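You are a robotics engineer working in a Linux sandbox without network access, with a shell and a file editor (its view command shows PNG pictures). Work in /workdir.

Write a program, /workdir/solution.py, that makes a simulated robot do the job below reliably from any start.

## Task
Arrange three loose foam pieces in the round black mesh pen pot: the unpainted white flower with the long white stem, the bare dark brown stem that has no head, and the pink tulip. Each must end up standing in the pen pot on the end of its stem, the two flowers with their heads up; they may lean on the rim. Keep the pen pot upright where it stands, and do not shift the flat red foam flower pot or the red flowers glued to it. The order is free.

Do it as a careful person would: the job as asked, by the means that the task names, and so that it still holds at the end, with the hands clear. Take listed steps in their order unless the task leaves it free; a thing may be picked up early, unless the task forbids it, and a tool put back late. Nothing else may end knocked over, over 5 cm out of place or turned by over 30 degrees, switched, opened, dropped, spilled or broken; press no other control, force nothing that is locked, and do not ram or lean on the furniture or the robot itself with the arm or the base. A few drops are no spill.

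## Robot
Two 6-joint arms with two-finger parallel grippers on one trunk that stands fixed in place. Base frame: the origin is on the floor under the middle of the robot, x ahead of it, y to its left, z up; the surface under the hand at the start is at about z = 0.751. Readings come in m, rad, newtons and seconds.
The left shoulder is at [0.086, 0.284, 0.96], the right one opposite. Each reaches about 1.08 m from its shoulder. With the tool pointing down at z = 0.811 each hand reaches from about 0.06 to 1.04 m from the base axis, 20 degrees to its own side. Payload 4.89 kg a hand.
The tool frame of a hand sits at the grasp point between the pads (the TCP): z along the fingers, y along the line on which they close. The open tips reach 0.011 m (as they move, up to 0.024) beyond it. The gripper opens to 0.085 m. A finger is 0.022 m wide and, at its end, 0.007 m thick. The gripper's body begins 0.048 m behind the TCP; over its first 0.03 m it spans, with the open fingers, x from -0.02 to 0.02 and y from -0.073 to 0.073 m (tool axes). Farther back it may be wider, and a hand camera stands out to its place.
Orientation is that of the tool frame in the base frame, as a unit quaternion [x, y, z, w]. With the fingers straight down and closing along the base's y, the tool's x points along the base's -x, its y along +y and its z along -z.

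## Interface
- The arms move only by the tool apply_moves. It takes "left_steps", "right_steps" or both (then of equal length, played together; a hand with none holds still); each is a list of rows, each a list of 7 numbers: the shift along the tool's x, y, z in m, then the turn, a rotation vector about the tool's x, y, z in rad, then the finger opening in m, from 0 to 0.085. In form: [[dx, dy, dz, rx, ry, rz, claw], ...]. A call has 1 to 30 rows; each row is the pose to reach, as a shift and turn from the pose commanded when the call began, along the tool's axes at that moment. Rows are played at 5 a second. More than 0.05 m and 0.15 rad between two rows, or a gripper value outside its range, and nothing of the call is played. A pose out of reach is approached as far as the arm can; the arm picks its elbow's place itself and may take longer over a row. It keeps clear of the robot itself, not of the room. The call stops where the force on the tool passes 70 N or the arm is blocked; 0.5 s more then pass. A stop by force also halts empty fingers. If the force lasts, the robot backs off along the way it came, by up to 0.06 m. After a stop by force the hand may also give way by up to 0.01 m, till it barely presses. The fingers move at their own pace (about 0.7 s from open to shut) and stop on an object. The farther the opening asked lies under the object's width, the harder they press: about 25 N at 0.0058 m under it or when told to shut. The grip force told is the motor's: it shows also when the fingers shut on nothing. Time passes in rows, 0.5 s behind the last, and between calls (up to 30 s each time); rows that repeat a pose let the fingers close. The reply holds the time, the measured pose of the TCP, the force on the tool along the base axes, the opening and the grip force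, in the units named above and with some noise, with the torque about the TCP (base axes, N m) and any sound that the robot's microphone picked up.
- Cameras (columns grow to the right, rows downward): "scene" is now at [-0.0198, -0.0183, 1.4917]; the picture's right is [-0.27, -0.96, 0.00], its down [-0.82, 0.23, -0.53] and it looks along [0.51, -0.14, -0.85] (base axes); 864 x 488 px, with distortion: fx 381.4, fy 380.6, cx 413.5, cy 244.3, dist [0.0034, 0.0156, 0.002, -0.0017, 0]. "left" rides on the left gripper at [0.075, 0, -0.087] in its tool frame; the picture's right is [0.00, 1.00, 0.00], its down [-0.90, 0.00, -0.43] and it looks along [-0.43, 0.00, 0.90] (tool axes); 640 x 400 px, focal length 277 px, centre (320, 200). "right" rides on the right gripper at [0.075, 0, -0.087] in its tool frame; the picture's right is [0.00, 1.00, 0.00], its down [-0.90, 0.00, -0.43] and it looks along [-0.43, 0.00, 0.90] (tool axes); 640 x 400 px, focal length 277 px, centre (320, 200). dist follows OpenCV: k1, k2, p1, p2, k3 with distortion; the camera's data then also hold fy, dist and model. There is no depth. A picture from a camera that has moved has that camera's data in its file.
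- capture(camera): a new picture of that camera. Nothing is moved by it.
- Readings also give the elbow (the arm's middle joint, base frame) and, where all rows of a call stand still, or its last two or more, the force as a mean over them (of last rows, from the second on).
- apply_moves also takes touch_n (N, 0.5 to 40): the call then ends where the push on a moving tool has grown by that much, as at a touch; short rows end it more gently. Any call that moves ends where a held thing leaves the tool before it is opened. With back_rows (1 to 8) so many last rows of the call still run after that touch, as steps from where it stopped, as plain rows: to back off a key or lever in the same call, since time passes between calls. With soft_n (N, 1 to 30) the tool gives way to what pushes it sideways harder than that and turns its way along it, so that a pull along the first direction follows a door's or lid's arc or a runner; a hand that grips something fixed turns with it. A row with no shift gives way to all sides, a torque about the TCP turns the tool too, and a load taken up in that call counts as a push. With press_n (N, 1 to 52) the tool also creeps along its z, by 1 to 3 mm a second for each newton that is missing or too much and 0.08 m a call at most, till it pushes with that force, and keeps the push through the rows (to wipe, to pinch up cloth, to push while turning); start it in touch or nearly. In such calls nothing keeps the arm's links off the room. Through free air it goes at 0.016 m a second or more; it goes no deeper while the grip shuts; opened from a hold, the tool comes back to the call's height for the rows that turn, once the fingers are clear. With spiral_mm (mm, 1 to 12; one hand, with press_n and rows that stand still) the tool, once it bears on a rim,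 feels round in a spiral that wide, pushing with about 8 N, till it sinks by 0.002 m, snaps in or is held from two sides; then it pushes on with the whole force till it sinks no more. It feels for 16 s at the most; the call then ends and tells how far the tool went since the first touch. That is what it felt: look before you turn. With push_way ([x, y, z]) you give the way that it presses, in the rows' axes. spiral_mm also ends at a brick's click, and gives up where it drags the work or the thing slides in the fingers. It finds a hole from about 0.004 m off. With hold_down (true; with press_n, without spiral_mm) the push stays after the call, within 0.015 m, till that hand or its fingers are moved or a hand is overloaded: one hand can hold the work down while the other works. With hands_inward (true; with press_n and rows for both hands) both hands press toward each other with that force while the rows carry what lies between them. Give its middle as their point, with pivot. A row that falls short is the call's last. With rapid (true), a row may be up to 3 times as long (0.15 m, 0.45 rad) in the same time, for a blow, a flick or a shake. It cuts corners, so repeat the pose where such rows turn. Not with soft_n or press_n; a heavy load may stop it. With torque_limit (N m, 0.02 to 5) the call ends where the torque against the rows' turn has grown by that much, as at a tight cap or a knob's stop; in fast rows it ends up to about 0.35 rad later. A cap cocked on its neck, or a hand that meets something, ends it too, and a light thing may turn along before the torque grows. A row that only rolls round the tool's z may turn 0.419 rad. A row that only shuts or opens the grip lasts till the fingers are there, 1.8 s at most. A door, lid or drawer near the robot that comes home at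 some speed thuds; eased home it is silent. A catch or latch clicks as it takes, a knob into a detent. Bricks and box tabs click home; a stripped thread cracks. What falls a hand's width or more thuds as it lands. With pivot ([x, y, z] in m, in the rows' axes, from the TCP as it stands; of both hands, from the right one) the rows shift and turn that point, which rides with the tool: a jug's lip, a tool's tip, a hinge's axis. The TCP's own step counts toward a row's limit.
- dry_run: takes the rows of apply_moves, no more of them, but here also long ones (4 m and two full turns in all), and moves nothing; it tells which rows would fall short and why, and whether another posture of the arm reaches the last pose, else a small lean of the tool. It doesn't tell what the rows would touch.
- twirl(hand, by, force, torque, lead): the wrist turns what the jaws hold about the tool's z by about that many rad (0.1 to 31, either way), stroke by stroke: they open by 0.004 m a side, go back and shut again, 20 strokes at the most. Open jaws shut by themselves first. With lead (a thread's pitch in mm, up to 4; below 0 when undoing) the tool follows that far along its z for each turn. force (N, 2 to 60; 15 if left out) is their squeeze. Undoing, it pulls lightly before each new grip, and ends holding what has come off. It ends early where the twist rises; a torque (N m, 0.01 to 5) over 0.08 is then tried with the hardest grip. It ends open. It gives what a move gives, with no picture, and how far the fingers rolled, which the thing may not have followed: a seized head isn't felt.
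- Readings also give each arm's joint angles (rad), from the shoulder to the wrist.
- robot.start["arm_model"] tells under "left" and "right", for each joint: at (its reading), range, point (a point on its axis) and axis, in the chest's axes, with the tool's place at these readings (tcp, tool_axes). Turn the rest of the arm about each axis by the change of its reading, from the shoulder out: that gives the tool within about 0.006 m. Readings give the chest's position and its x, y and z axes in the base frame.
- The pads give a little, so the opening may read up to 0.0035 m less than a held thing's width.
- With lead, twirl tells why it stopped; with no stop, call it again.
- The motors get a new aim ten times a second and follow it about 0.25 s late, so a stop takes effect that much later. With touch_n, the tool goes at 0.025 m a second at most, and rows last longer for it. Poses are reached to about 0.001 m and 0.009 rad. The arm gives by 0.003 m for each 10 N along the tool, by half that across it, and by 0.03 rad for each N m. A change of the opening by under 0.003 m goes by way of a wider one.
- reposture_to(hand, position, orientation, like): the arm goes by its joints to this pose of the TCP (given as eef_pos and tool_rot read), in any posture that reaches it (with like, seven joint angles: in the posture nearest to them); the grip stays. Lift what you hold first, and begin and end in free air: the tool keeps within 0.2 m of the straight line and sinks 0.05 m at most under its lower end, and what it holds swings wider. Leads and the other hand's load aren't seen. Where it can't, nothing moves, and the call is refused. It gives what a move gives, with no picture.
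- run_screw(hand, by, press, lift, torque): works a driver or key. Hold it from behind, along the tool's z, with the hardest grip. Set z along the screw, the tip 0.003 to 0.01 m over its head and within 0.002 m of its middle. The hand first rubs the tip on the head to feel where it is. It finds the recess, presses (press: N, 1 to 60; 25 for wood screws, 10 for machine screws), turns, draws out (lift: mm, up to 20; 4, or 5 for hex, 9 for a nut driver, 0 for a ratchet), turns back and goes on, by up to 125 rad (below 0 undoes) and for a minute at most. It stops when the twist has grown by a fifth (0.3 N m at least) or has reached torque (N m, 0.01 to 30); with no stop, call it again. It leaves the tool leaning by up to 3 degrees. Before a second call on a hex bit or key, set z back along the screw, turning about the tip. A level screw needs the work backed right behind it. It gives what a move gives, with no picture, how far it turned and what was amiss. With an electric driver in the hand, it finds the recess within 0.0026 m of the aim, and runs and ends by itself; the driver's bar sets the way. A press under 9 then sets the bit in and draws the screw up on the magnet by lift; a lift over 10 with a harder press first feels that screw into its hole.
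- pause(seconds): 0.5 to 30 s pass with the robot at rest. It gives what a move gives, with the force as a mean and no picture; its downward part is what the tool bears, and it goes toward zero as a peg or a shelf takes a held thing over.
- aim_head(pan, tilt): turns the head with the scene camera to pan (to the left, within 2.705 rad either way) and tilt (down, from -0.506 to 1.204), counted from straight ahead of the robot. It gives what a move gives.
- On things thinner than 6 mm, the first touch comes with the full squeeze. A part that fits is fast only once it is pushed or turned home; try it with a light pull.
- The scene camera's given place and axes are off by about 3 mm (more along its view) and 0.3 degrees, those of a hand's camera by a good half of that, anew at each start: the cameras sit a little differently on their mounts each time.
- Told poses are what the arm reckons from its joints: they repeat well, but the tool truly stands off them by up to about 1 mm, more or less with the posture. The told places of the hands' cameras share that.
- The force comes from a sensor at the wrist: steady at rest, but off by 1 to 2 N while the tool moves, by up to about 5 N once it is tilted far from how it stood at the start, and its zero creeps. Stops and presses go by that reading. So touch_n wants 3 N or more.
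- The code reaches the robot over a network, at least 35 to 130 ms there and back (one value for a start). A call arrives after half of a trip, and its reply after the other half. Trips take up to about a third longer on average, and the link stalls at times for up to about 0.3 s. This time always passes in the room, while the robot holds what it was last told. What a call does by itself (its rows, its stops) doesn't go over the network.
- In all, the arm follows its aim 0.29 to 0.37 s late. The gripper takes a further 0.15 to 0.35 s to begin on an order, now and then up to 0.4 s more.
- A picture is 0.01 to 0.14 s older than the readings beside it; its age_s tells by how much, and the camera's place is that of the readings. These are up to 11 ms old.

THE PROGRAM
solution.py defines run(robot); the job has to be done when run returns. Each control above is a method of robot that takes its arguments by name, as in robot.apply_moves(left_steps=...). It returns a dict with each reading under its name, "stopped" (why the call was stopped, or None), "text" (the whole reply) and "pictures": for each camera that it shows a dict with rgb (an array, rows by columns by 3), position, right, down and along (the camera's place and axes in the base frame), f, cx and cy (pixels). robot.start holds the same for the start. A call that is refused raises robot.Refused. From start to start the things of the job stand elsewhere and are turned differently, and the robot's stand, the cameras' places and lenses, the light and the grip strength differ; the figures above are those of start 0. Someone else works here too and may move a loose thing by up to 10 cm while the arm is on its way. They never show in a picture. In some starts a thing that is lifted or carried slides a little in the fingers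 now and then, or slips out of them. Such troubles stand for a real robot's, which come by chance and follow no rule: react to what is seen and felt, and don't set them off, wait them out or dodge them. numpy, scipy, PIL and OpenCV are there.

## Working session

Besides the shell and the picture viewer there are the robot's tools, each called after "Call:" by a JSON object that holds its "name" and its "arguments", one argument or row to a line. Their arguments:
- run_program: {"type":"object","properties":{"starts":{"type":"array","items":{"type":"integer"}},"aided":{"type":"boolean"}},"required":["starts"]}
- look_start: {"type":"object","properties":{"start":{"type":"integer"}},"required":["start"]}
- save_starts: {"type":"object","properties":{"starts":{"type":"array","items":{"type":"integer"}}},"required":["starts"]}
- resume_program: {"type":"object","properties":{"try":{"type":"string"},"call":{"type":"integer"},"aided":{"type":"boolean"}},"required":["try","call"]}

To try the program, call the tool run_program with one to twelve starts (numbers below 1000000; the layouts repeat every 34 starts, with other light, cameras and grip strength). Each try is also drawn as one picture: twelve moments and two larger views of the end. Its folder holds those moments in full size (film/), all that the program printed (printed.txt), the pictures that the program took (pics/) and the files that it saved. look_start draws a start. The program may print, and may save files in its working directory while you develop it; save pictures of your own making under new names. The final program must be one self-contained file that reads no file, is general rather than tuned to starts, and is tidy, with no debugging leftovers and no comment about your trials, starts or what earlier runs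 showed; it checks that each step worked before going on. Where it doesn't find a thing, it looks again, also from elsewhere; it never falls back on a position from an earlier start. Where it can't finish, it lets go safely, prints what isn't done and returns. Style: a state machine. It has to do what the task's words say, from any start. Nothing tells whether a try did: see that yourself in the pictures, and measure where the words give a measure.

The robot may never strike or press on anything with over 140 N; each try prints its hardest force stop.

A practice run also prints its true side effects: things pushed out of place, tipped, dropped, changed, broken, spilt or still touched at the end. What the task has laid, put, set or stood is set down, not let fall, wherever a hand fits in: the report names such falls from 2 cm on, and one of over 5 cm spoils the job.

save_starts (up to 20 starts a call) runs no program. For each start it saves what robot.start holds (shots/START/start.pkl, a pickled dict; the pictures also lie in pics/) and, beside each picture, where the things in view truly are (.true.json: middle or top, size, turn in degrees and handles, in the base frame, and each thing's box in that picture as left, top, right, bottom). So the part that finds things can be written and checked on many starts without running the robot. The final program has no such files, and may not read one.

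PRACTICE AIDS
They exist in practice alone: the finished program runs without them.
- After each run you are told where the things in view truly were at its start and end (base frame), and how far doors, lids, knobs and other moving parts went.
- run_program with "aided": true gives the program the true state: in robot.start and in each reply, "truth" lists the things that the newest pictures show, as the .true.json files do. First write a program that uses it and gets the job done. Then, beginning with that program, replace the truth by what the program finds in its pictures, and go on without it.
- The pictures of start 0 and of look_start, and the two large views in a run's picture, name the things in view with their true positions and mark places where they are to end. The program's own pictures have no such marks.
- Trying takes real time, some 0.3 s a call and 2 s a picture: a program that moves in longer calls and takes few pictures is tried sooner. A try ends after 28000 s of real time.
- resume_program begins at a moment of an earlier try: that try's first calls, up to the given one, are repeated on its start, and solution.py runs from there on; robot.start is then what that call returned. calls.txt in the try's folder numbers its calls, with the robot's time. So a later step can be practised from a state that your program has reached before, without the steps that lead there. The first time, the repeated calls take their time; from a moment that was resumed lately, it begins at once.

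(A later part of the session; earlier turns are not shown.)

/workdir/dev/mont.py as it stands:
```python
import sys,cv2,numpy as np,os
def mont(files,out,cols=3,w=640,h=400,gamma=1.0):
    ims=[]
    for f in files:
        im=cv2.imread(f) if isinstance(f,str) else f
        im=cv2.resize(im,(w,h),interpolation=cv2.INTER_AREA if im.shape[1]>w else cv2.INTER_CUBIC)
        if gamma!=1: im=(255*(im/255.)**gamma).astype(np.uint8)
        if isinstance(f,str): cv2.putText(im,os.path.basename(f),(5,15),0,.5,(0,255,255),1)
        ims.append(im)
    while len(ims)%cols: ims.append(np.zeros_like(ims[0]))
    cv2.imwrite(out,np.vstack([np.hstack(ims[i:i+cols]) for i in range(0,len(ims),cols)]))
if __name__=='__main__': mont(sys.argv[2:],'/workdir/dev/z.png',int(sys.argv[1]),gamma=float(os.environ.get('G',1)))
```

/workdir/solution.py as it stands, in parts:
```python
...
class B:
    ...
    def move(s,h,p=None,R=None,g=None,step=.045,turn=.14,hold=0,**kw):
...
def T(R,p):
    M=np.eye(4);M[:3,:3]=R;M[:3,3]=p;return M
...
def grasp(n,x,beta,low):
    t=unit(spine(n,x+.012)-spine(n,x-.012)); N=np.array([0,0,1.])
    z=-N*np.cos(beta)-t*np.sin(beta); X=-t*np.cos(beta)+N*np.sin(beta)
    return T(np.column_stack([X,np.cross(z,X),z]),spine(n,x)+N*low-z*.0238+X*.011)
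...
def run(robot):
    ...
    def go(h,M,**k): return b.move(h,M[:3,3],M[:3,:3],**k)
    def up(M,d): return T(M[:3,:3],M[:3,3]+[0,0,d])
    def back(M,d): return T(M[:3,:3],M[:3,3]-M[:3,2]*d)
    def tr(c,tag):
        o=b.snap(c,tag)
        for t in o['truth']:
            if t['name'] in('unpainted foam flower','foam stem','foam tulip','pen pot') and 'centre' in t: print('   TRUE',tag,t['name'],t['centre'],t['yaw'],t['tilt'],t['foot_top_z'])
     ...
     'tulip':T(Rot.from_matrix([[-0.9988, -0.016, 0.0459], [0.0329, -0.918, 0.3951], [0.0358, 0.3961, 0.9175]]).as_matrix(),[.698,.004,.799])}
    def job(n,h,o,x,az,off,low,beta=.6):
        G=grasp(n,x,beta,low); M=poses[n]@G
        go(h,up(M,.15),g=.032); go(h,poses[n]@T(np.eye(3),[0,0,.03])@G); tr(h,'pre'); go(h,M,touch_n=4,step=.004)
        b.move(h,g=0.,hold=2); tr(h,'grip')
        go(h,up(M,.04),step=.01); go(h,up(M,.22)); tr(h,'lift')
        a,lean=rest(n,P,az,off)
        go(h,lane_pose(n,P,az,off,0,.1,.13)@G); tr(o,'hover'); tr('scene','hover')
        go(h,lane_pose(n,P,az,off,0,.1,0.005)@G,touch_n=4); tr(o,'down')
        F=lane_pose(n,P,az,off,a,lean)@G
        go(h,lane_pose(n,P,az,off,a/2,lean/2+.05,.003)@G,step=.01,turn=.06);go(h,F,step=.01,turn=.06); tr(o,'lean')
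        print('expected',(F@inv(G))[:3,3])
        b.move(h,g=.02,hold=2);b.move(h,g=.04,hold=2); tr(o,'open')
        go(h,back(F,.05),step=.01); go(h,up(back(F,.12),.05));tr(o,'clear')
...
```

```bash
cd /workdir; cat runs/004_start1/printed.txt | grep -v "foam stem" | sed -e 's/q \[.*\] \(None\|[a-z]\)/ \1/' -e 's/err \(\[[^]]*\]\) \[[^]]*\]/err \1/' | cut -c1-200 | head -75; python3 dev/mont.py 4 $(ls runs/004_start1/pics/*.png | grep -v 000_ )
```

```text
left t 2.8 to [0.3776 0.126  1.0265] err [ 0.2  0.2 -0. ] F [-0.2, -0.5, 1.4] open 0.0851 0.1  None [] 2.3
right t 8.0 to [ 0.7144 -0.0069  0.9767] err [-0.6  0.2 -0.4] F [0.0, 0.0, -1.7] open 0.0316 0.1  None [] 4.2
right t 9.3 to [0.7157 0.0049 0.8542] err [-0.1  0.3 -0.1] F [1.2, 0.3, -2.0] open 0.0316 0.1  None [] 2.2
   TRUE pre unpainted foam flower [0.398, -0.238, 0.755] -136.0 0 [0.75, 0.76]
   TRUE pre foam tulip [0.698, 0.004, 0.799] 89.0 26 [0.771, 0.827]
right t 11.7 to [ 0.7144 -0.0069  0.8267] err [-0.3  0.1  0.3] F [0.2, -0.1, -1.9] open 0.0316 0.1  None [] 2.1
right t 13.6 to [ 0.7144 -0.0069  0.8267] err [-0.3  0.1  0.4] F [-0.1, 0.1, -1.8] open 0.0151 42.3  None [] 3.2
   TRUE grip unpainted foam flower [0.398, -0.238, 0.755] -136.0 0 [0.75, 0.76]
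   TRUE grip foam tulip [0.698, 0.005, 0.8] 90.0 22 [0.775, 0.825]
   TRUE grip pen pot [0.414, 0.008, 0.799] 103.0 0 [0.75, 0.848]
right t 15.5 to [ 0.7144 -0.0069  0.8667] err [-0.2  0.  -0.4] F [0.3, -0.1, -2.0] open 0.0148 42.5  None [] 2.8
right t 17.2 to [ 0.7144 -0.0069  1.0467] err [-0.2 -0.1  0.1] F [-0.3, 0.4, -2.5] open 0.0148 42.4  None [] 2.4
   TRUE lift unpainted foam flower [0.398, -0.238, 0.755] -136.0 0 [0.75, 0.76]
   TRUE lift foam tulip [0.699, 0.005, 1.02] 89.0 22 [0.995, 1.045]
   TRUE lift pen pot [0.414, 0.008, 0.799] 103.0 0 [0.75, 0.848]
tulip a -0.02074038303442689 lean 25.496621883321634
right t 21.4 to [0.4368 0.0011 1.0472] err [ 0.2 -0.   0.3] F [-0.5, 0.8, 1.8] open 0.0148 42.9  None [] 6.0
   TRUE hover unpainted foam flower [0.398, -0.238, 0.755] -136.0 0 [0.75, 0.76]
   TRUE hover foam tulip [0.46, 0.022, 1.06] -2.0 89 [0.884, 1.237]
   TRUE hover pen pot [0.414, 0.008, 0.799] 103.0 0 [0.75, 0.848]
   TRUE hover unpainted foam flower [0.398, -0.238, 0.755] -136.0 0 [0.75, 0.76]
   TRUE hover foam tulip [0.46, 0.022, 1.061] -2.0 89 [0.884, 1.237]
   TRUE hover pen pot [0.414, 0.008, 0.799] 103.0 0 [0.75, 0.848]
right t 27.3 to [0.4368 0.0011 0.9222] err [0.4 0.2 0.1] F [-0.2, 1.3, 1.9] open 0.0143 42.7  None [] 7.1
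   TRUE down unpainted foam flower [0.398, -0.238, 0.755] -136.0 0 [0.75, 0.76]
   TRUE down foam tulip [0.46, 0.022, 0.935] -2.0 89 [0.759, 1.112]
   TRUE down pen pot [0.414, 0.008, 0.799] 103.0 0 [0.75, 0.848]
right t 28.8 to [0.4531 0.0011 0.9139] err [0.3 0.1 0.4] F [-0.4, 0.5, 3.0] open 0.0143 42.9  None [] 1.7
right t 30.1 to [0.4679 0.0011 0.9002] err [ 0.3 -0.   0.6] F [-0.2, 0.2, 3.1] open 0.0143 42.9  None [] 1.9
   TRUE lean unpainted foam flower [0.398, -0.238, 0.755] -136.0 0 [0.75, 0.76]
   TRUE lean foam tulip [0.494, 0.021, 0.905] -2.0 89 [0.731, 1.079]
   TRUE lean pen pot [0.414, 0.008, 0.799] 103.0 0 [0.75, 0.848]
expected [0.49342405 0.023      0.90544857]
right t 32.2 to [0.4679 0.0011 0.9002] err [ 0.1 -0.   0.4] F [-0.2, 0.5, 2.9] open 0.0204 0.1  None [] 2.1
right t 33.9 to [0.4679 0.0011 0.9002] err [ 0.1 -0.   0.4] F [-0.2, 0.3, 3.0] open 0.0403 0.0  None [] 1.6
   TRUE open unpainted foam flower [0.398, -0.238, 0.755] -136.0 0 [0.75, 0.76]
   TRUE open foam tulip [0.499, 0.017, 0.89] 7.0 91 [0.721, 1.06]
   TRUE open pen pot [0.414, 0.008, 0.799] 103.0 0 [0.75, 0.848]
right t 35.7 to [ 0.4842 -0.0401  0.9233] err [-0.5 -0.1  0.1] F [-0.6, 0.5, 2.2] open 0.0403 0.0  None [] 1.2
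right t 37.0 to [ 0.507  -0.0979  1.0056] err [-0.2 -0.2  0.1] F [-0.7, 0.3, 2.1] open 0.0403 0.0  None [] 1.1
   TRUE clear unpainted foam flower [0.398, -0.238, 0.755] -136.0 0 [0.75, 0.76]
   TRUE clear foam tulip [0.499, 0.017, 0.89] 7.0 91 [0.721, 1.06]
   TRUE clear pen pot [0.414, 0.008, 0.799] 103.0 0 [0.75, 0.848]
right t 41.0 to [ 0.4123 -0.2719  0.9269] err [0.3 0.1 0.2] F [0.8, -0.1, 1.8] open 0.0325 0.1  None [] 2.8
right t 42.4 to [ 0.4123 -0.2719  0.8069] err [ 0.4  0.2 -0.2] F [0.2, -1.1, 2.3] open 0.0325 0.1  None [] 1.8
   TRUE pre unpainted foam flower [0.398, -0.238, 0.755] -136.0 0 [0.75, 0.76]
   TRUE pre foam tulip [0.499, 0.017, 0.89] 7.0 91 [0.721, 1.06]
   TRUE pre pen pot [0.414, 0.008, 0.799] 103.0 0 [0.75, 0.848]
right t 44.8 to [ 0.4123 -0.2719  0.7769] err [0.3 0.1 0.2] F [0.3, 0.1, 2.2] open 0.0325 0.0  None [] 1.8
right t 46.7 to [ 0.4123 -0.2719  0.7769] err [0.3 0.1 0.5] F [0.2, -0.3, 2.9] open 0.0115 42.6  None [] 2.0
   TRUE grip unpainted foam flower [0.397, -0.238, 0.756] -134.0 1 [0.75, 0.761]
   TRUE grip foam tulip [0.499, 0.017, 0.89] 7.0 91 [0.721, 1.06]
   TRUE grip pen pot [0.414, 0.008, 0.799] 103.0 0 [0.75, 0.848]
right t 48.5 to [ 0.4123 -0.2719  0.8169] err [0.2 0.2 0.4] F [0.1, -0.4, 2.2] open 0.0112 42.7  None [] 2.6
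right t 50.0 to [ 0.4123 -0.2719  0.9969] err [ 0.3 -0.2  0.1] F [0.2, 0.1, 1.8] open 0.0109 42.8  None [] 2.5
   TRUE lift unpainted foam flower [0.397, -0.238, 0.975] -134.0 1 [0.97, 0.981]
   TRUE lift foam tulip [0.499, 0.017, 0.89] 7.0 91 [0.721, 1.06]
   TRUE lift pen pot [0.414, 0.008, 0.799] 103.0 0 [0.75, 0.848]
white a -0.02218325909419153 lean 31.226199834629867
right t 55.0 to [ 0.3981 -0.0289  1.0897] err [-0.  -0.3  0.1] F [-0.6, 1.3, 1.7] open 0.0109 42.1  None [] 8.6
   TRUE hover unpainted foam flower [0.39, -0.008, 1.053] 1.0 90 [0.883, 1.223]
   TRUE hover foam tulip [0.499, 0.017, 0.89] 7.0 91 [0.721, 1.06]
   TRUE hover pen pot [0.414, 0.008, 0.799] 103.0 0 [0.75, 0.848]
   TRUE hover unpainted foam flower [0.39, -0.008, 1.053] 1.0 90 [0.883, 1.223]
   TRUE hover foam tulip [0.499, 0.017, 0.89] 7.0 91 [0.721, 1.06]
   TRUE hover pen pot [0.414, 0.008, 0.799] 103.0 0 [0.75, 0.848]
right t 60.9 to [ 0.3981 -0.0289  0.9647] err [ 0.1 -0.5  0.3] F [-0.4, 1.8, 2.4] open 0.0109 43.1  None [] 9.3
   TRUE down unpainted foam flower [0.39, -0.008, 0.928] 1.0 90 [0.758, 1.098]
   TRUE down foam tulip [0.499, 0.017, 0.89] 7.0 91 [0.721, 1.06]
   TRUE down pen pot [0.414, 0.008, 0.799] 103.0 0 [0.75, 0.848]
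right t 62.5 to [ 0.3655 -0.0289  0.9543] err [-0.3 -0.3  0.3] F [-0.2, 1.7, 1.7] open 0.0109 42.6  None [] 2.6
right t 64.0 to [ 0.3359 -0.0289  0.9335] err [ 0.  -0.3 -0.3] F [-0.3, 1.5, 0.9] open 0.0109 42.6  None [] 3.3
   TRUE lean unpainted foam flower [0.344, -0.008, 0.896] 1.0 90 [0.737, 1.056]
   TRUE lean foam tulip [0.505, 0.014, 0.89] 2.0 87 [0.721, 1.059]
   TRUE lean pen pot [0.42, 0.005, 0.799] 106.0 0 [0.75, 0.848]
```

View /workdir/dev/z.png

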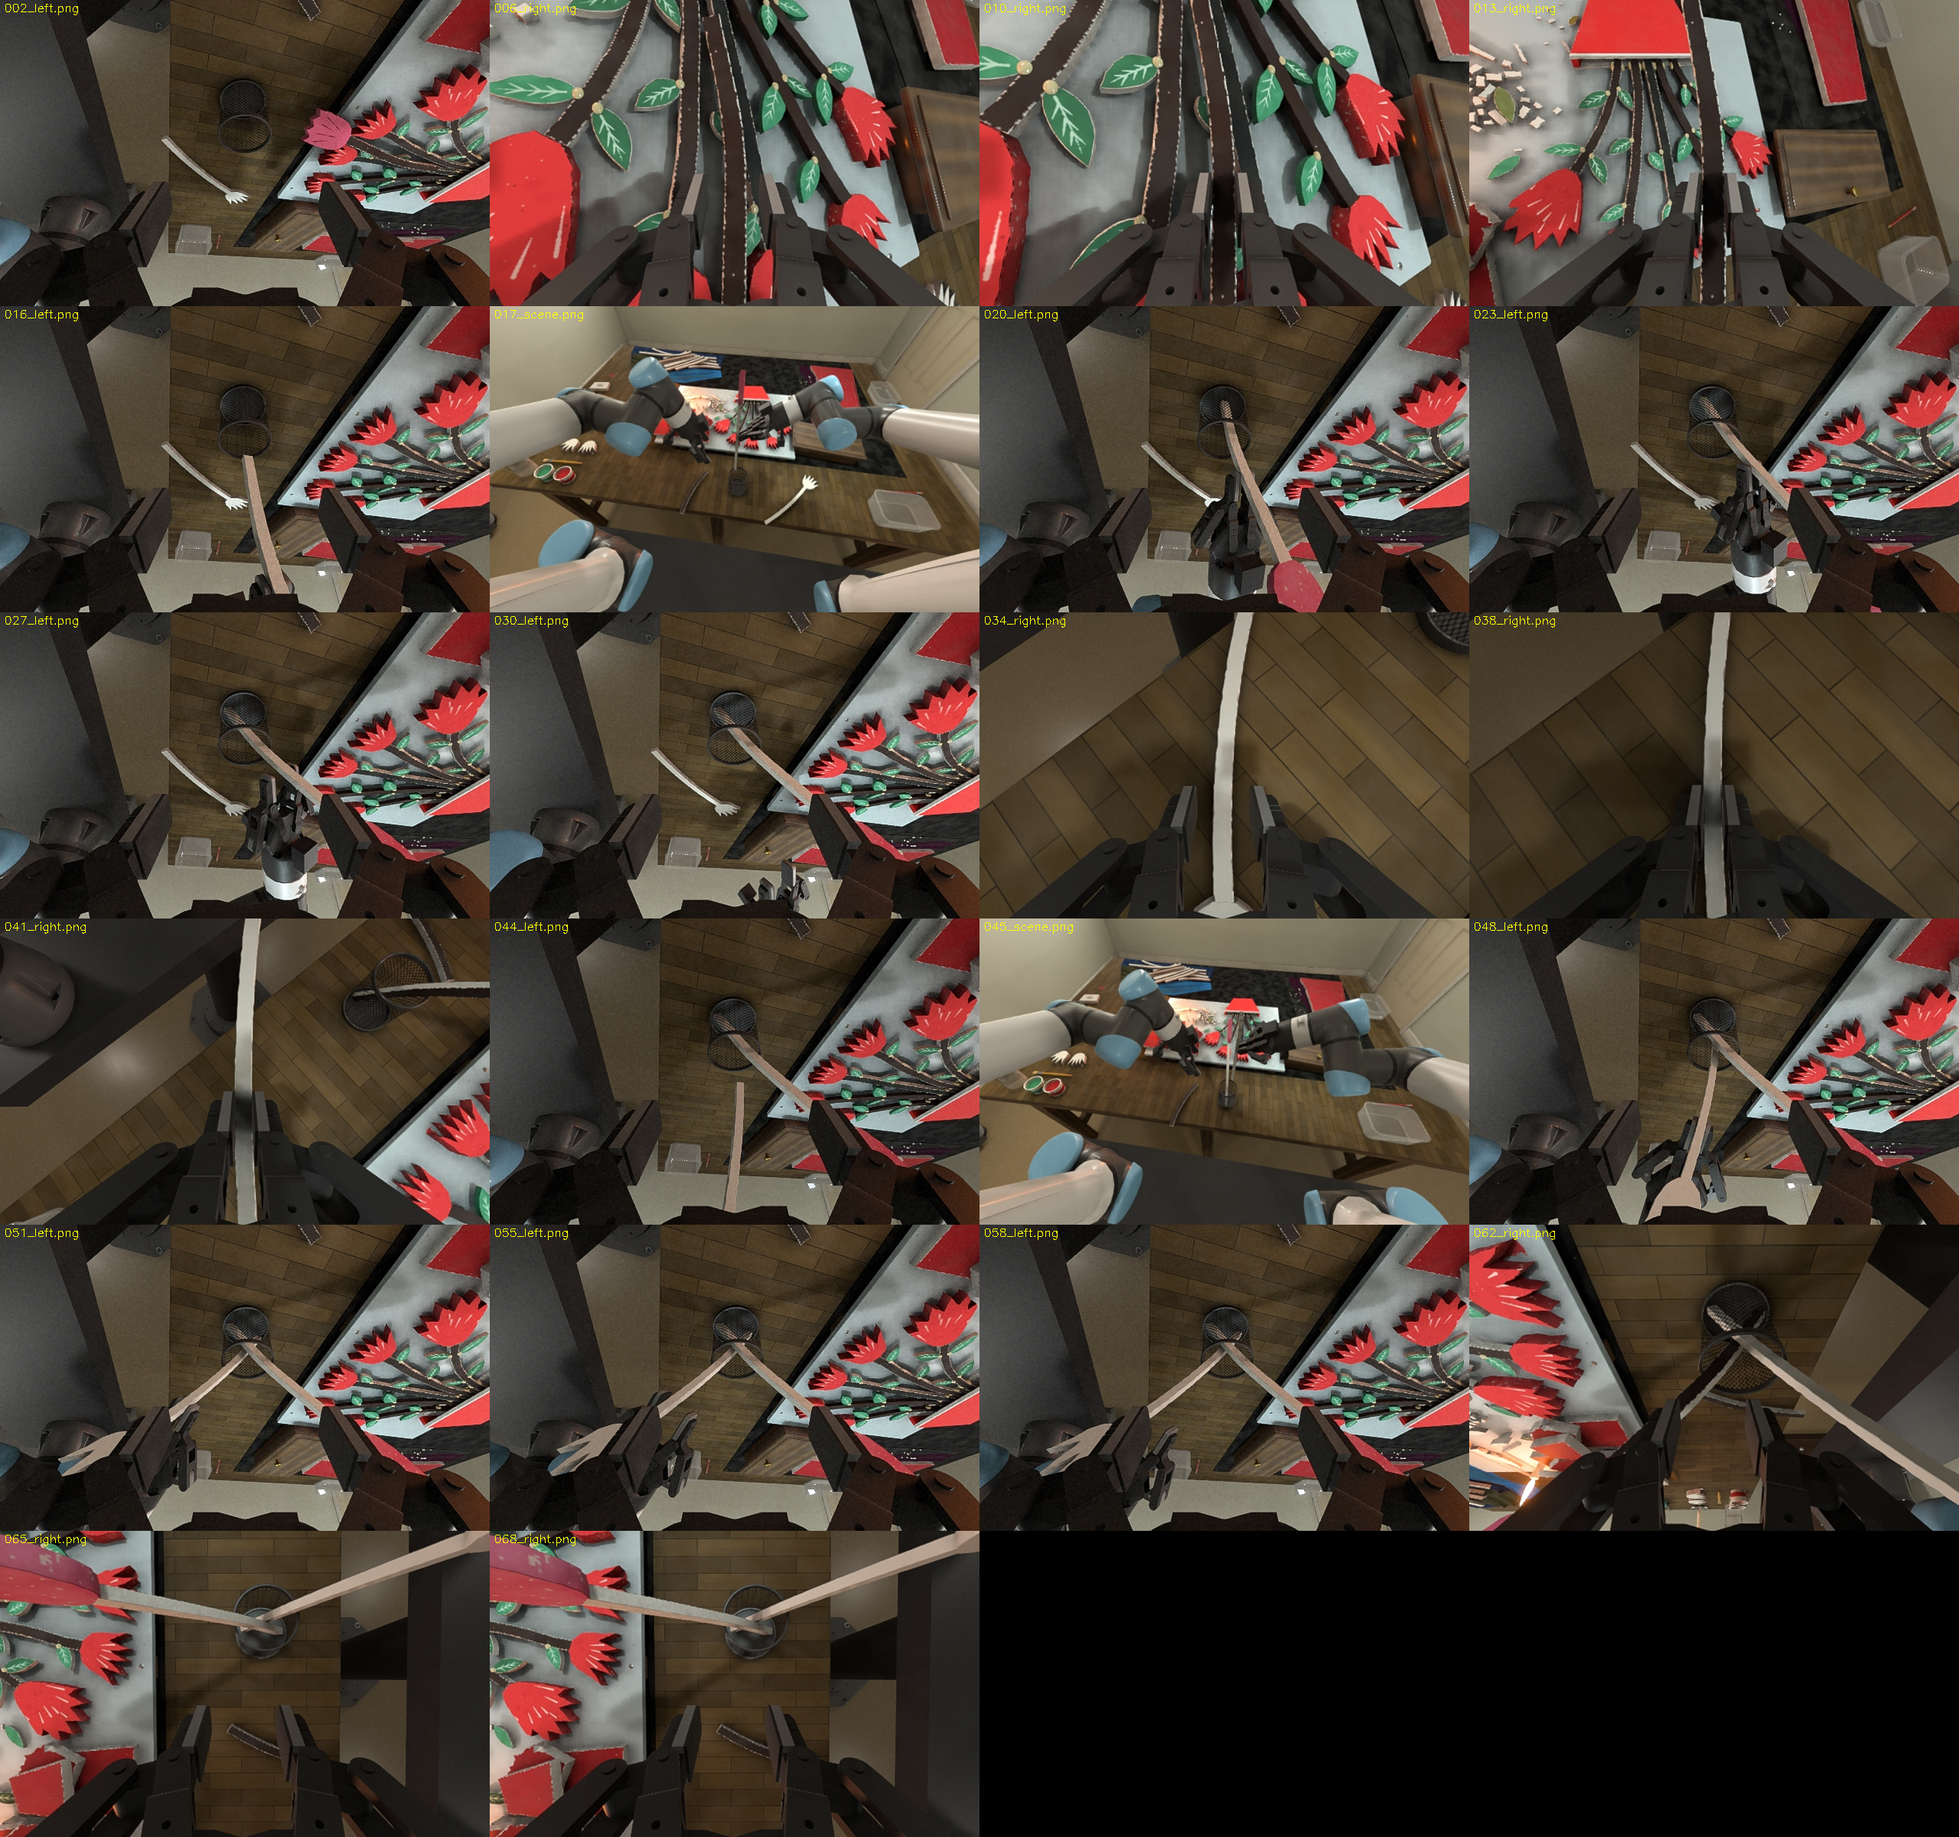

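```bash
cd /workdir; python3 - <<'EOF'
s=open('solution.py').read()
s=s[:s.index("    def job(")]
open('dev/exp_head.py','w').write(s)
s+='''
    def sq(n,h,x,target):
        G=grasp(n,x,.6,-.004); M=poses[n]@G
        go(h,up(M,.15),g=.032); go(h,poses[n]@T(np.eye(3),[0,0,.03])@G); go(h,M,touch_n=4,step=.004)
        for g in np.arange(.018,.002,-.0007):
            o=b.move(h,g=g,hold=2); print('SQ',n,round(g,4),o[h+'_opening'],o[h+'_finger_force'])
            if o[h+'_finger_force']>target: break
        go(h,up(M,.03),step=.01); tr(h,'lift'); o=go(h,M,step=.01); print('SQ after',o[h+'_opening'],o[h+'_finger_force'])
        b.move(h,g=.032,hold=2); go(h,up(M,.2))
    sq('tulip','right',-.02,7)
    sq('white','right',.03,14)
    sq('stem','left',.06,24)
'''
open('solution.py','w').write(s)
EOF
```

```text
(no output)
```

Call:
{"name": "run_program", "arguments": {
  "starts": [1,35],
  "aided": true
}}

```text
start 1: the program ran to its end; ended at 110 s after 66 calls; force stops 0; side effects: none; picture: runs/005_start1/film.png
truly, at the start (base frame, m): unpainted foam flower middle [0.398, -0.238, 0.755], turned -136.0 degrees; pen pot top [0.414, 0.008, 0.754], turned 103.0 degrees; foam stem middle [0.37, 0.2, 0.755], turned -16.0 degrees; foam tulip middle [0.698, 0.004, 0.799], turned 89.0 degrees; foam offcut middle [0.679, 0.351, 0.819], turned 96.0 degrees; foam offcut middle [0.722, 0.228, 0.823], turned 94.0 degrees; foam offcut middle [0.678, 0.233, 0.789], turned 2.0 degrees; foam offcut middle [0.704, 0.328, 0.81], turned 144.0 degrees; foam offcut middle [0.731, 0.222, 0.806], turned 67.0 degrees; pen pot middle [0.414, 0.008, 0.799], turned 103.0 degrees; foam offcut middle [0.778, 0.357, 0.828], turned 121.0 degrees; foam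 offcut middle [0.692, 0.417, 0.786], turned 65.0 degrees; foam flower middle [0.811, -0.124, 0.791], turned 90.0 degrees; foam offcut middle [0.78, 0.338, 0.806], turned 101.0 degrees; foam flower middle [0.809, -0.046, 0.791], turned 90.0 degrees; foam bar middle [0.731, 0.428, 0.795], turned 29.0 degrees
truly, at the end (base frame, m): unpainted foam flower middle [0.398, -0.238, 0.755], turned -136.0 degrees; pen pot top [0.414, 0.008, 0.754], turned 103.0 degrees; foam stem middle [0.371, 0.204, 0.755], turned -16.0 degrees; foam tulip middle [0.699, 0.005, 0.799], turned 88.0 degrees; pen pot middle [0.414, 0.008, 0.799], turned 103.0 degrees; foam offcut middle [0.678, 0.233, 0.789], turned 2.0 degrees; foam offcut middle [0.722, 0.228, 0.823], turned 94.0 degrees; foam offcut middle [0.679, 0.351, 0.819], turned 96.0 degrees; foam flower middle [0.807, 0.034, 0.791], turned 90.0 degrees; foam flower middle [0.809, -0.044, 0.791], turned 90.0 degrees; foam offcut middle [0.731, 0.222, 0.806], turned 67.0 degrees; foam offcut middle [0.704, 0.328, 0.81], turned 144.0 degrees; foam flower middle [0.81, -0.122, 0.791], turned 90.0 degrees; foam flower middle [0.836, 0.085, 0.791], turned 90.0 degrees; foam offcut middle [0.692, 0.417, 0.786], turned 65.0 degrees; foam leaf middle [0.797, 0.167, 0.785], turned 126.0 degrees
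84 0.7769] err [ 0.5 -0.1 -0.2] [-0.0013  0.0022 -0.0043] F [-1.4, 0.2, -4.1] open 0.0151 5.2 q [0.295, 0.538, 0.0, 1.878, 1.819, 1.658, -0.122] None [] 3.7
SQ stem 0.0138 0.0151 5.2
left t 96.3 to [0.4336 0.1884 0.7769] err [ 0.5 -0.1 -0.2] [-0.0013  0.0022 -0.0043] F [-1.4, 0.5, -4.2] open 0.0151 11.3 q [0.295, 0.536, 0.0, 1.878, 1.819, 1.658, -0.122] None [] 3.1
SQ stem 0.0131 0.0151 11.3
left t 97.7 to [0.4336 0.1884 0.7769] err [ 0.5 -0.1 -0.2] [-0.0013  0.0022 -0.0043] F [-1.4, 0.3, -3.9] open 0.0151 11.1 q [0.295, 0.536, 0.0, 1.878, 1.819, 1.658, -0.122] None [] 1.6
SQ stem 0.0124 0.0151 11.1
left t 99.0 to [0.4336 0.1884 0.7769] err [ 0.5 -0.1 -0.2] [-0.0013  0.0022 -0.0043] F [-1.4, 0.6, -4.2] open 0.0151 15.8 q [0.295, 0.536, 0.0, 1.878, 1.819, 1.658, -0.122] None [] 1.5
SQ stem 0.0117 0.0151 15.8
left t 100.3 to [0.4336 0.1884 0.7769] err [ 0.5 -0.1 -0.2] [-0.0013  0.0022 -0.0043] F [-1.2, 0.6, -4.4] open 0.0151 20.6 q [0.295, 0.536, 0.0, 1.878, 1.819, 1.658, -0.122] None [] 1.8
SQ stem 0.011 0.0151 20.6
left t 101.7 to [0.4336 0.1884 0.7769] err [ 0.5 -0.1 -0.2] [-0.0013  0.0022 -0.0043] F [-1.2, 0.6, -4.1] open 0.0151 20.9 q [0.295, 0.536, 0.0, 1.878, 1.819, 1.658, -0.122] None [] 2.2
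SQ stem 0.0103 0.0151 20.9
left t 103.0 to [0.4336 0.1884 0.7769] err [ 0.5 -0.1 -0.2] [-0.0013  0.0022 -0.0043] F [-1.5, 0.2, -4.3] open 0.0148 25.3 q [0.295, 0.536, 0.0, 1.878, 1.819, 1.658, -0.122] None [] 1.5
SQ stem 0.0096 0.0148 25.3
left t 104.5 to [0.4336 0.1884 0.8069] err [ 0.6 -0.1 -0.2] [-0.0013  0.0022 -0.0043] F [-2.1, 0.1, -4.7] open 0.0148 25.5 q [0.295, 0.483, 0.0, 1.861, 1.749, 1.658, -0.122] None [] 1.9
   TRUE lift unpainted foam flower [0.398, -0.238, 0.755] -136.0 0 [0.75, 0.76]
   TRUE lift foam stem [0.371, 0.204, 0.785] -16.0 0 [0.78, 0.79]
   TRUE lift foam tulip [0.699, 0.005, 0.799] 88.0 25 [0.771, 0.827]
   TRUE lift pen pot [0.414, 0.008, 0.799] 103.0 0 [0.75, 0.848]
left t 106.1 to [0.4336 0.1884 0.7769] err [ 0.3 -0.1  0.1] [-0.0013  0.0022 -0.0043] F [-1.9, -0.3, -3.3] open 0.0148 25.2 q [0.295, 0.536, 0.0, 1.878, 1.819, 1.658, -0.122] None [] 2.1
SQ after 0.0148 25.2
left t 107.9 to [0.4336 0.1884 0.7769] err [ 0.4 -0.1  0.1] [-0.0013  0.0022 -0.0043] F [-1.7, -0.4, -4.0] open 0.0319 0.1 q [0.295, 0.536, 0.0, 1.878, 1.819, 1.658, -0.122] None [] 2.3
left t 109.6 to [0.4336 0.1884 0.9769] err [-0.3 -0.4  0.2] [-0.0028 -0.0017 -0.0027] F [-1.4, 0.0, -4.7] open 0.0319 0.1 q [0.297, 0.26, 0.0, 1.67, 1.337, 1.658, -0.122] None [] 1.2

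start 35: the program ran to its end; ended at 155 s after 93 calls; force stops 0; side effects: none; picture: runs/005_start35/film.png
truly, at the start (base frame, m): unpainted foam flower middle [0.398, -0.238, 0.755], turned -136.0 degrees; pen pot top [0.414, 0.008, 0.754], turned 103.0 degrees; foam stem middle [0.37, 0.2, 0.755], turned -16.0 degrees; foam tulip middle [0.698, 0.004, 0.799], turned 89.0 degrees; foam offcut middle [0.722, 0.228, 0.823], turned 94.0 degrees; foam offcut middle [0.731, 0.222, 0.806], turned 67.0 degrees; foam offcut middle [0.678, 0.233, 0.789], turned 2.0 degrees; wooden box lid middle [0.7, -0.426, 0.819], turned to -0.0 degrees (shut 0.0, open 100.0); foam offcut middle [0.679, 0.351, 0.819], turned 96.0 degrees; foam offcut middle [0.704, 0.328, 0.81], turned 144.0 degrees; foam offcut middle [0.778, 0.357, 0.828], turned 121.0 degrees; wooden box middle [0.7, -0.426, 0.781], turned 85.0 degrees; foam flower middle [0.835, 0.084, 0.791], turned 90.0 degrees; foam leaf middle [0.797, 0.167, 0.785], turned 126.0 degrees; foam offcut middle [0.78, 0.338, 0.806], turned 101.0 degrees; foam leaf middle [0.806, 0.26, 0.786], turned 177.0 degrees
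truly, at the end (base frame, m): unpainted foam flower middle [0.398, -0.238, 0.755], turned -136.0 degrees; pen pot top [0.414, 0.008, 0.754], turned 103.0 degrees; foam stem middle [0.414, 0.235, 0.755], turned -18.0 degrees; foam tulip middle [0.698, 0.004, 0.799], turned 89.0 degrees; pen pot middle [0.414, 0.008, 0.799], turned 103.0 degrees; foam offcut middle [0.678, 0.233, 0.789], turned 2.0 degrees; foam offcut middle [0.722, 0.228, 0.823], turned 94.0 degrees; foam offcut middle [0.679, 0.351, 0.819], turned 96.0 degrees; foam offcut middle [0.731, 0.222, 0.806], turned 67.0 degrees; foam offcut middle [0.704, 0.328, 0.81], turned 144.0 degrees; foam flower middle [0.806, 0.033, 0.791], turned 90.0 degrees; foam offcut middle [0.692, 0.417, 0.786], turned 65.0 degrees; foam flower middle [0.835, 0.084, 0.791], turned 90.0 degrees; foam offcut middle [0.778, 0.357, 0.828], turned 121.0 degrees; foam leaf middle [0.797, 0.167, 0.785], turned 126.0 degrees; foam offcut middle [0.78, 0.338, 0.806], turned 101.0 degrees
truly, parts that move: wooden box lid turns from 0 (shut) to 100 (open) degrees: -0 at the start, -0 to -0 on the way, -0 at the end
] 1.0
SQ stem 0.0075 0.008 0.0
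left t 138.8 to [0.4336 0.1884 0.7769] err [-0.4 -0.3  0.1] [0.0024 0.0011 0.0035] F [1.0, 0.3, -0.1] open 0.008 0.0 q [0.293, 0.534, 0.0, 1.881, 1.82, 1.655, -0.129] None [] 1.0
SQ stem 0.0068 0.008 0.0
left t 140.8 to [0.4336 0.1884 0.7769] err [-0.4 -0.3  0.1] [0.0024 0.0011 0.0035] F [1.2, -0.1, -0.1] open 0.0065 0.0 q [0.293, 0.534, 0.0, 1.881, 1.82, 1.655, -0.129] None [] 2.0
SQ stem 0.0061 0.0065 0.0
left t 142.1 to [0.4336 0.1884 0.7769] err [-0.4 -0.3  0.1] [0.0024 0.0011 0.0035] F [0.9, 0.0, -0.6] open 0.0065 0.0 q [0.293, 0.534, 0.0, 1.881, 1.82, 1.655, -0.129] None [] 0.9
SQ stem 0.0054 0.0065 0.0
left t 143.5 to [0.4336 0.1884 0.7769] err [-0.4 -0.3  0.1] [0.0024 0.0011 0.0035] F [1.0, 0.1, -0.4] open 0.0053 0.1 q [0.293, 0.534, 0.0, 1.881, 1.82, 1.655, -0.129] None [] 1.4
SQ stem 0.0047 0.0053 0.1
left t 144.8 to [0.4336 0.1884 0.7769] err [-0.4 -0.3  0.1] [0.0024 0.0011 0.0035] F [1.0, -0.1, -0.3] open 0.0053 0.2 q [0.293, 0.534, 0.0, 1.881, 1.82, 1.655, -0.129] None [] 1.1
SQ stem 0.004 0.0053 0.2
left t 147.3 to [0.4336 0.1884 0.7769] err [-0.4 -0.3  0.1] [0.0024 0.0011 0.0035] F [1.2, -0.1, -0.3] open 0.0035 0.0 q [0.293, 0.534, 0.0, 1.881, 1.82, 1.655, -0.129] None [] 1.7
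SQ stem 0.0033 0.0035 0.0
left t 148.7 to [0.4336 0.1884 0.7769] err [-0.4 -0.3  0.1] [0.0024 0.0011 0.0035] F [1.3, 0.2, -0.2] open 0.0035 0.0 q [0.293, 0.534, 0.0, 1.881, 1.82, 1.655, -0.129] None [] 1.9
SQ stem 0.0026 0.0035 0.0
left t 150.2 to [0.4336 0.1884 0.8069] err [-0.2 -0.4  0.3] [ 0.0021 -0.0014  0.0029] F [1.4, -0.3, -0.7] open 0.0035 0.1 q [0.293, 0.48, 0.0, 1.864, 1.751, 1.655, -0.129] None [] 1.2
   TRUE lift unpainted foam flower [0.398, -0.238, 0.755] -136.0 0 [0.75, 0.76]
   TRUE lift foam stem [0.414, 0.235, 0.755] -18.0 0 [0.75, 0.76]
   TRUE lift foam tulip [0.698, 0.004, 0.799] 89.0 26 [0.771, 0.827]
   TRUE lift pen pot [0.414, 0.008, 0.799] 103.0 0 [0.75, 0.848]
left t 151.9 to [0.4336 0.1884 0.7769] err [-0.5 -0.4  0.2] [0.003  0.0012 0.0016] F [1.1, 0.0, 0.0] open 0.0035 0.0 q [0.295, 0.534, 0.0, 1.881, 1.819, 1.655, -0.129] None [] 1.2
SQ after 0.0035 0.0
left t 153.6 to [0.4336 0.1884 0.7769] err [-0.5 -0.3  0.2] [0.003  0.0012 0.0016] F [1.2, 0.0, -0.2] open 0.0315 0.0 q [0.295, 0.534, 0.0, 1.881, 1.82, 1.655, -0.129] None [] 1.1
left t 155.4 to [0.4336 0.1884 0.9769] err [-0.3 -0.5  0.1] [ 0.0017 -0.0032  0.0028] F [1.6, 0.2, -0.2] open 0.0315 0.0 q [0.295, 0.258, 0.0, 1.67, 1.339, 1.655, -0.129] None [] 1.2
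```

```bash
cd /workdir; for d in runs/*5_start1 runs/*start35; do grep -E "^SQ" $d/printed.txt | tr '\n' ';'; echo; done
```

```text
SQ tulip 0.018 0.0176 0.0;SQ tulip 0.0173 0.0176 0.1;SQ tulip 0.0166 0.0171 2.2;SQ tulip 0.0159 0.0171 2.3;SQ tulip 0.0152 0.0171 5.3;SQ tulip 0.0145 0.0168 11.3;SQ after 0.0168 10.2;SQ white 0.018 0.0179 0.1;SQ white 0.0173 0.0179 0.0;SQ white 0.0166 0.0165 0.0;SQ white 0.0159 0.0165 0.0;SQ white 0.0152 0.0157 0.1;SQ white 0.0145 0.0143 0.0;SQ white 0.0138 0.0143 0.1;SQ white 0.0131 0.0137 0.0;SQ white 0.0124 0.0123 0.0;SQ white 0.0117 0.0123 0.2;SQ white 0.011 0.0112 0.0;SQ white 0.0103 0.0101 0.0;SQ white 0.0096 0.0101 0.1;SQ white 0.0089 0.0101 0.0;SQ white 0.0082 0.0081 0.0;SQ white 0.0075 0.0081 0.0;SQ white 0.0068 0.0081 0.0;SQ white 0.0061 0.0064 0.0;SQ white 0.0054 0.0064 0.0;SQ white 0.0047 0.0064 0.0;SQ white 0.004 0.0045 0.1;SQ white 0.0033 0.0045 0.1;SQ white 0.0026 0.0045 0.0;SQ after 0.0045 0.1;SQ stem 0.018 0.0179 0.0;SQ stem 0.0173 0.0179 0.1;SQ stem 0.0166 0.0165 0.0;SQ stem 0.0159 0.0165 0.1;SQ stem 0.0152 0.0157 0.1;SQ stem 0.0145 0.0157 0.7;SQ stem 0.0138 0.0151 5.2;SQ stem 0.0131 0.0151 11.3;SQ stem 0.0124 0.0151 11.1;SQ stem 0.0117 0.0151 15.8;SQ stem 0.011 0.0151 20.6;SQ stem 0.0103 0.0151 20.9;SQ stem 0.0096 0.0148 25.3;SQ after 0.0148 25.2;
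SQ tulip 0.018 0.018 0.2;SQ tulip 0.0173 0.018 0.1;SQ tulip 0.0166 0.016 0.0;SQ tulip 0.0159 0.016 0.0;SQ tulip 0.0152 0.016 0.1;SQ tulip 0.0145 0.0152 0.2;SQ tulip 0.0138 0.014 0.2;SQ tulip 0.0131 0.0127 0.0;SQ tulip 0.0124 0.0127 0.1;SQ tulip 0.0117 0.012 0.2;SQ tulip 0.011 0.0112 0.2;SQ tulip 0.0103 0.0112 0.1;SQ tulip 0.0096 0.0092 0.0;SQ tulip 0.0089 0.0092 0.1;SQ tulip 0.0082 0.0092 0.1;SQ tulip 0.0075 0.0092 0.0;SQ tulip 0.0068 0.0073 0.1;SQ tulip 0.0061 0.0073 0.1;SQ tulip 0.0054 0.0047 0.0;SQ tulip 0.0047 0.0047 0.1;SQ tulip 0.004 0.0047 0.1;SQ tulip 0.0033 0.0047 0.1;SQ tulip 0.0026 0.0032 0.0;SQ after 0.0032 0.2;SQ white 0.018 0.0185 0.1;SQ white 0.0173 0.0173 0.0;SQ white 0.0166 0.0173 0.2;SQ white 0.0159 0.0155 0.0;SQ white 0.0152 0.0155 0.1;SQ white 0.0145 0.0147 0.0;SQ white 0.0138 0.0147 0.2;SQ white 0.0131 0.0125 0.0;SQ white 0.0124 0.0125 0.0;SQ white 0.0117 0.0125 0.1;SQ white 0.011 0.0105 0.0;SQ white 0.0103 0.0105 0.0;SQ white 0.0096 0.0105 0.0;SQ white 0.0089 0.0085 0.1;SQ white 0.0082 0.0085 0.0;SQ white 0.0075 0.0085 0.1;SQ white 0.0068 0.0085 0.0;SQ white 0.0061 0.0065 0.0;SQ white 0.0054 0.0065 0.0;SQ white 0.0047 0.0047 0.1;SQ white 0.004 0.0047 0.1;SQ white 0.0033 0.0047 0.1;SQ white 0.0026 0.0032 0.0;SQ after 0.0032 0.0;SQ stem 0.018 0.0175 0.0;SQ stem 0.0173 0.0175 0.0;SQ stem 0.0166 0.0168 0.0;SQ stem 0.0159 0.0168 0.0;SQ stem 0.0152 0.0152 0.0;SQ stem 0.0145 0.0152 0.1;SQ stem 0.0138 0.0132 0.0;SQ stem 0.0131 0.0132 0.1;SQ stem 0.0124 0.0125 0.1;SQ stem 0.0117 0.0125 0.1;SQ stem 0.011 0.0107 0.0;SQ stem 0.0103 0.0107 0.0;SQ stem 0.0096 0.01 0.0;SQ stem 0.0089 0.01 0.1;SQ stem 0.0082 0.008 0.0;SQ stem 0.0075 0.008 0.0;SQ stem 0.0068 0.008 0.0;SQ stem 0.0061 0.0065 0.0;SQ stem 0.0054 0.0065 0.0;SQ stem 0.0047 0.0053 0.1;SQ stem 0.004 0.0053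 0.2;SQ stem 0.0033 0.0035 0.0;SQ stem 0.0026 0.0035 0.0;SQ after 0.0035 0.0;
```

```bash
cd /workdir; for d in runs/*5_start1 runs/*start35; do grep -vE "^SQ|TRUE" $d/printed.txt | sed -e 's/q \[[^]]*\]//' | awk '{k=$5$6$7$8; if(k!=p) print; p=k}' | cut -c1-230; echo; done
```

```text
right t 5.1 to [ 0.7144 -0.0069  0.9767] err [ 0.5 -0.3 -0. ] [ 0.0003 -0.0008 -0.0003] F [0.5, -0.2, -2.0] open 0.0316 0.0  None [] 4.1
right t 6.5 to [0.7157 0.0049 0.8542] err [0.2 0.2 0.3] [-0.0007  0.0002  0.0039] F [0.4, -0.1, -1.5] open 0.0316 0.0  None [] 2.4
right t 8.8 to [ 0.7144 -0.0069  0.8267] err [ 0.1 -0.1 -0.2] [-0.0002  0.0006  0.002 ] F [0.3, -0.3, -1.5] open 0.0316 0.0  None [] 2.1
right t 20.9 to [ 0.7144 -0.0069  0.8567] err [ 0.   0.  -0.2] [-0.0002  0.0006  0.002 ] F [0.0, 0.0, -1.5] open 0.0168 10.9  None [] 3.5
right t 22.5 to [ 0.7144 -0.0069  0.8267] err [ 0.   0.1 -0.3] [-0.0002  0.0006  0.002 ] F [0.0, 0.0, -1.2] open 0.0168 10.2  None [] 2.7
right t 26.0 to [ 0.7144 -0.0069  1.0267] err [ 0.3  0.2 -0.3] [0.0017 0.0005 0.0026] F [0.0, -0.1, -1.5] open 0.0319 0.1  None [] 3.1
right t 27.3 to [ 0.4123 -0.2719  0.9269] err [255.9 225.7  84.8] [-1.3684 -0.4438  1.7386] F [0.2, 0.8, -1.4] open 0.0319 0.0  None [] 1.6
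right t 28.5 to [ 0.4123 -0.2719  0.8069] err [256.7 209.9 158.4] [-1.376  -0.4421  1.7583] F [0.3, 0.1, -1.0] open 0.0319 0.0  None [] 1.4
right t 31.0 to [ 0.4123 -0.2719  0.7769] err [255.7 199.7 160.1] [-1.3797 -0.4457  1.766 ] F [0.2, 0.4, -0.6] open 0.0319 0.1  None [] 2.8
right t 72.4 to [ 0.4123 -0.2719  0.8069] err [256.2 210.  158.2] [-1.375  -0.4453  1.7592] F [0.3, 0.4, -1.7] open 0.0045 0.0  None [] 1.3
right t 74.2 to [ 0.4123 -0.2719  0.7769] err [256.2 200.1 160.1] [-1.3797 -0.4457  1.766 ] F [-0.3, 0.5, -1.0] open 0.0045 0.1  None [] 1.5
right t 77.8 to [ 0.4123 -0.2719  0.9769] err [252.6 271.3 146.1] [-1.3758 -0.4475  1.759 ] F [0.4, 0.5, -1.0] open 0.0325 0.0  None [] 2.0
left t 79.7 to [0.4336 0.1884 0.9269] err [ 0.3  0.1 -0.1] [-0.0049  0.001  -0.0008] F [-2.0, 0.0, -4.5] open 0.0319 0.1  None [] 1.5
left t 81.1 to [0.4336 0.1884 0.8069] err [ 0.8 -0.  -0.2] [-0.001   0.0046 -0.0037] F [-1.7, 0.1, -4.3] open 0.0319 0.0  None [] 1.0
left t 83.4 to [0.4336 0.1884 0.7769] err [ 0.5 -0.  -0.4] [-0.0013  0.0022 -0.0043] F [-1.6, 0.4, -4.4] open 0.0319 0.1  None [] 2.0
left t 104.5 to [0.4336 0.1884 0.8069] err [ 0.6 -0.1 -0.2] [-0.0013  0.0022 -0.0043] F [-2.1, 0.1, -4.7] open 0.0148 25.5  None [] 1.9
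left t 106.1 to [0.4336 0.1884 0.7769] err [ 0.3 -0.1  0.1] [-0.0013  0.0022 -0.0043] F [-1.9, -0.3, -3.3] open 0.0148 25.2  None [] 2.1
left t 109.6 to [0.4336 0.1884 0.9769] err [-0.3 -0.4  0.2] [-0.0028 -0.0017 -0.0027] F [-1.4, 0.0, -4.7] open 0.0319 0.1  None [] 1.2

right t 5.1 to [ 0.7144 -0.0069  0.9767] err [-3.7 -5.1  0.7] [-0.014  -0.0156  0.0454] F [1.2, -1.0, 1.3] open 0.032 0.1  None [] 4.0
right t 6.1 to [0.7157 0.0049 0.8542] err [ -5.  -17.1 123.2] [-0.0126 -0.0143  0.0483] F [1.3, -1.3, 1.2] open 0.032 0.1  None [] 1.6
right t 8.4 to [ 0.7144 -0.0069  0.8267] err [ -4.9 -16.4 123.5] [-0.0108 -0.0144  0.0489] F [0.7, -1.0, 1.5] open 0.032 0.0  None [] 1.9
right t 47.3 to [ 0.7144 -0.0069  0.8567] err [ -5.  -16.7 122.7] [-0.0108 -0.0144  0.0489] F [1.2, -1.1, 0.8] open 0.0032 0.1  None [] 3.3
right t 49.0 to [ 0.7144 -0.0069  0.8267] err [ -4.9 -16.5 123.4] [-0.0126 -0.0143  0.0483] F [1.0, -1.0, 1.3] open 0.0032 0.2  None [] 2.0
right t 52.5 to [ 0.7144 -0.0069  1.0267] err [ -7.7 -19.5 123.1] [-0.0108 -0.0162  0.0484] F [1.5, -1.1, 1.1] open 0.0325 0.1  None [] 2.0
right t 54.0 to [ 0.4123 -0.2719  0.9269] err [243.  206.  205.3] [-1.3764 -0.4209  1.753 ] F [0.9, -0.3, 1.5] open 0.0325 0.0  None [] 2.6
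right t 55.2 to [ 0.4123 -0.2719  0.8069] err [243.  193.9 287.8] [-1.3848 -0.4241  1.7705] F [0.1, -0.5, 0.7] open 0.0325 0.0  None [] 1.3
right t 57.7 to [ 0.4123 -0.2719  0.7769] err [243.2 184.3 289.8] [-1.3894 -0.4272  1.78  ] F [0.6, -0.4, 1.2] open 0.0325 0.1  None [] 2.5
right t 99.8 to [ 0.4123 -0.2719  0.8069] err [242.5 193.7 288. ] [-1.3838 -0.4246  1.7688] F [0.7, -0.9, 0.6] open 0.0032 0.0  None [] 1.6
right t 101.6 to [ 0.4123 -0.2719  0.7769] err [243.  184.6 289.3] [-1.3905 -0.424   1.779 ] F [0.7, -0.9, 1.1] open 0.0032 0.0  None [] 1.8
right t 105.2 to [ 0.4123 -0.2719  0.9769] err [239.3 253.6 276.1] [-1.3837 -0.4273  1.7715] F [0.6, -0.6, 1.2] open 0.0325 0.0  None [] 1.3
left t 107.2 to [0.4336 0.1884 0.9269] err [-0.5 -0.3  0.1] [0.0005 0.0015 0.0029] F [1.9, 0.3, -0.3] open 0.0315 0.0  None [] 2.2
left t 108.5 to [0.4336 0.1884 0.8069] err [ 0.  -0.4  0.5] [0.001  0.0034 0.003 ] F [1.4, 0.1, -0.1] open 0.0315 0.0  None [] 1.3
left t 110.9 to [0.4336 0.1884 0.7769] err [-0.4 -0.3  0.1] [0.0024 0.0011 0.0035] F [1.4, -0.1, 0.3] open 0.0315 0.0  None [] 2.2
left t 150.2 to [0.4336 0.1884 0.8069] err [-0.2 -0.4  0.3] [ 0.0021 -0.0014  0.0029] F [1.4, -0.3, -0.7] open 0.0035 0.1  None [] 1.2
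left t 151.9 to [0.4336 0.1884 0.7769] err [-0.5 -0.4  0.2] [0.003  0.0012 0.0016] F [1.1, 0.0, 0.0] open 0.0035 0.0  None [] 1.2
left t 155.4 to [0.4336 0.1884 0.9769] err [-0.3 -0.5  0.1] [ 0.0017 -0.0032  0.0028] F [1.6, 0.2, -0.2] open 0.0315 0.0  None [] 1.2
```

```bash
cd /workdir; cp dev/exp_head.py solution.py; cat >> solution.py <<'EOF'
    def sq(n,h,x,g):
        G=grasp(n,x,.6,-.004); M=poses[n]@G
        go(h,up(M,.15),g=.032); go(h,poses[n]@T(np.eye(3),[0,0,.03])@G); go(h,M,touch_n=4,step=.004)
        o=b.move(h,g=g,hold=2); print('SQ',n,round(g,4),o[h+'_opening'],o[h+'_finger_force'])
        robot.pause(seconds=3)
        b.move(h,g=.025,hold=2); go(h,up(M,.2))
    p0,R0=b.p['right'],b.R['right']
    sq('white','right',.03,.009)
    b.move('right',p0,R0)
    sq('tulip','right',-.02,0)
    sq('stem','left',.06,0)
    print(robot.dry_run(left_steps=[[0,0,-.1,0,0,0,.05],[0,0,-1.2,0,0,0,.05]]))
    print(robot.dry_run(left_steps=[[0,0,-.02,0,0,0,.05]]))
    try: print(robot.dry_run(left_steps=[[0,0,-.02,0,0,20,.05]]))
    except robot.Refused as e: print(e)
    try: print(robot.apply_moves(left_steps=[[0,0,-.02,0,0,20,.05]]))
    except robot.Refused as e: print(e)
EOF
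sed -i "s/def tr(c,tag)/def tr_(c,tag)/; s/print(robot.dry_run(\(.*\)))$/print({k:v for k,v in robot.dry_run(\1).items() if k!='truth'})/" solution.py
```

```text
(no output)
```

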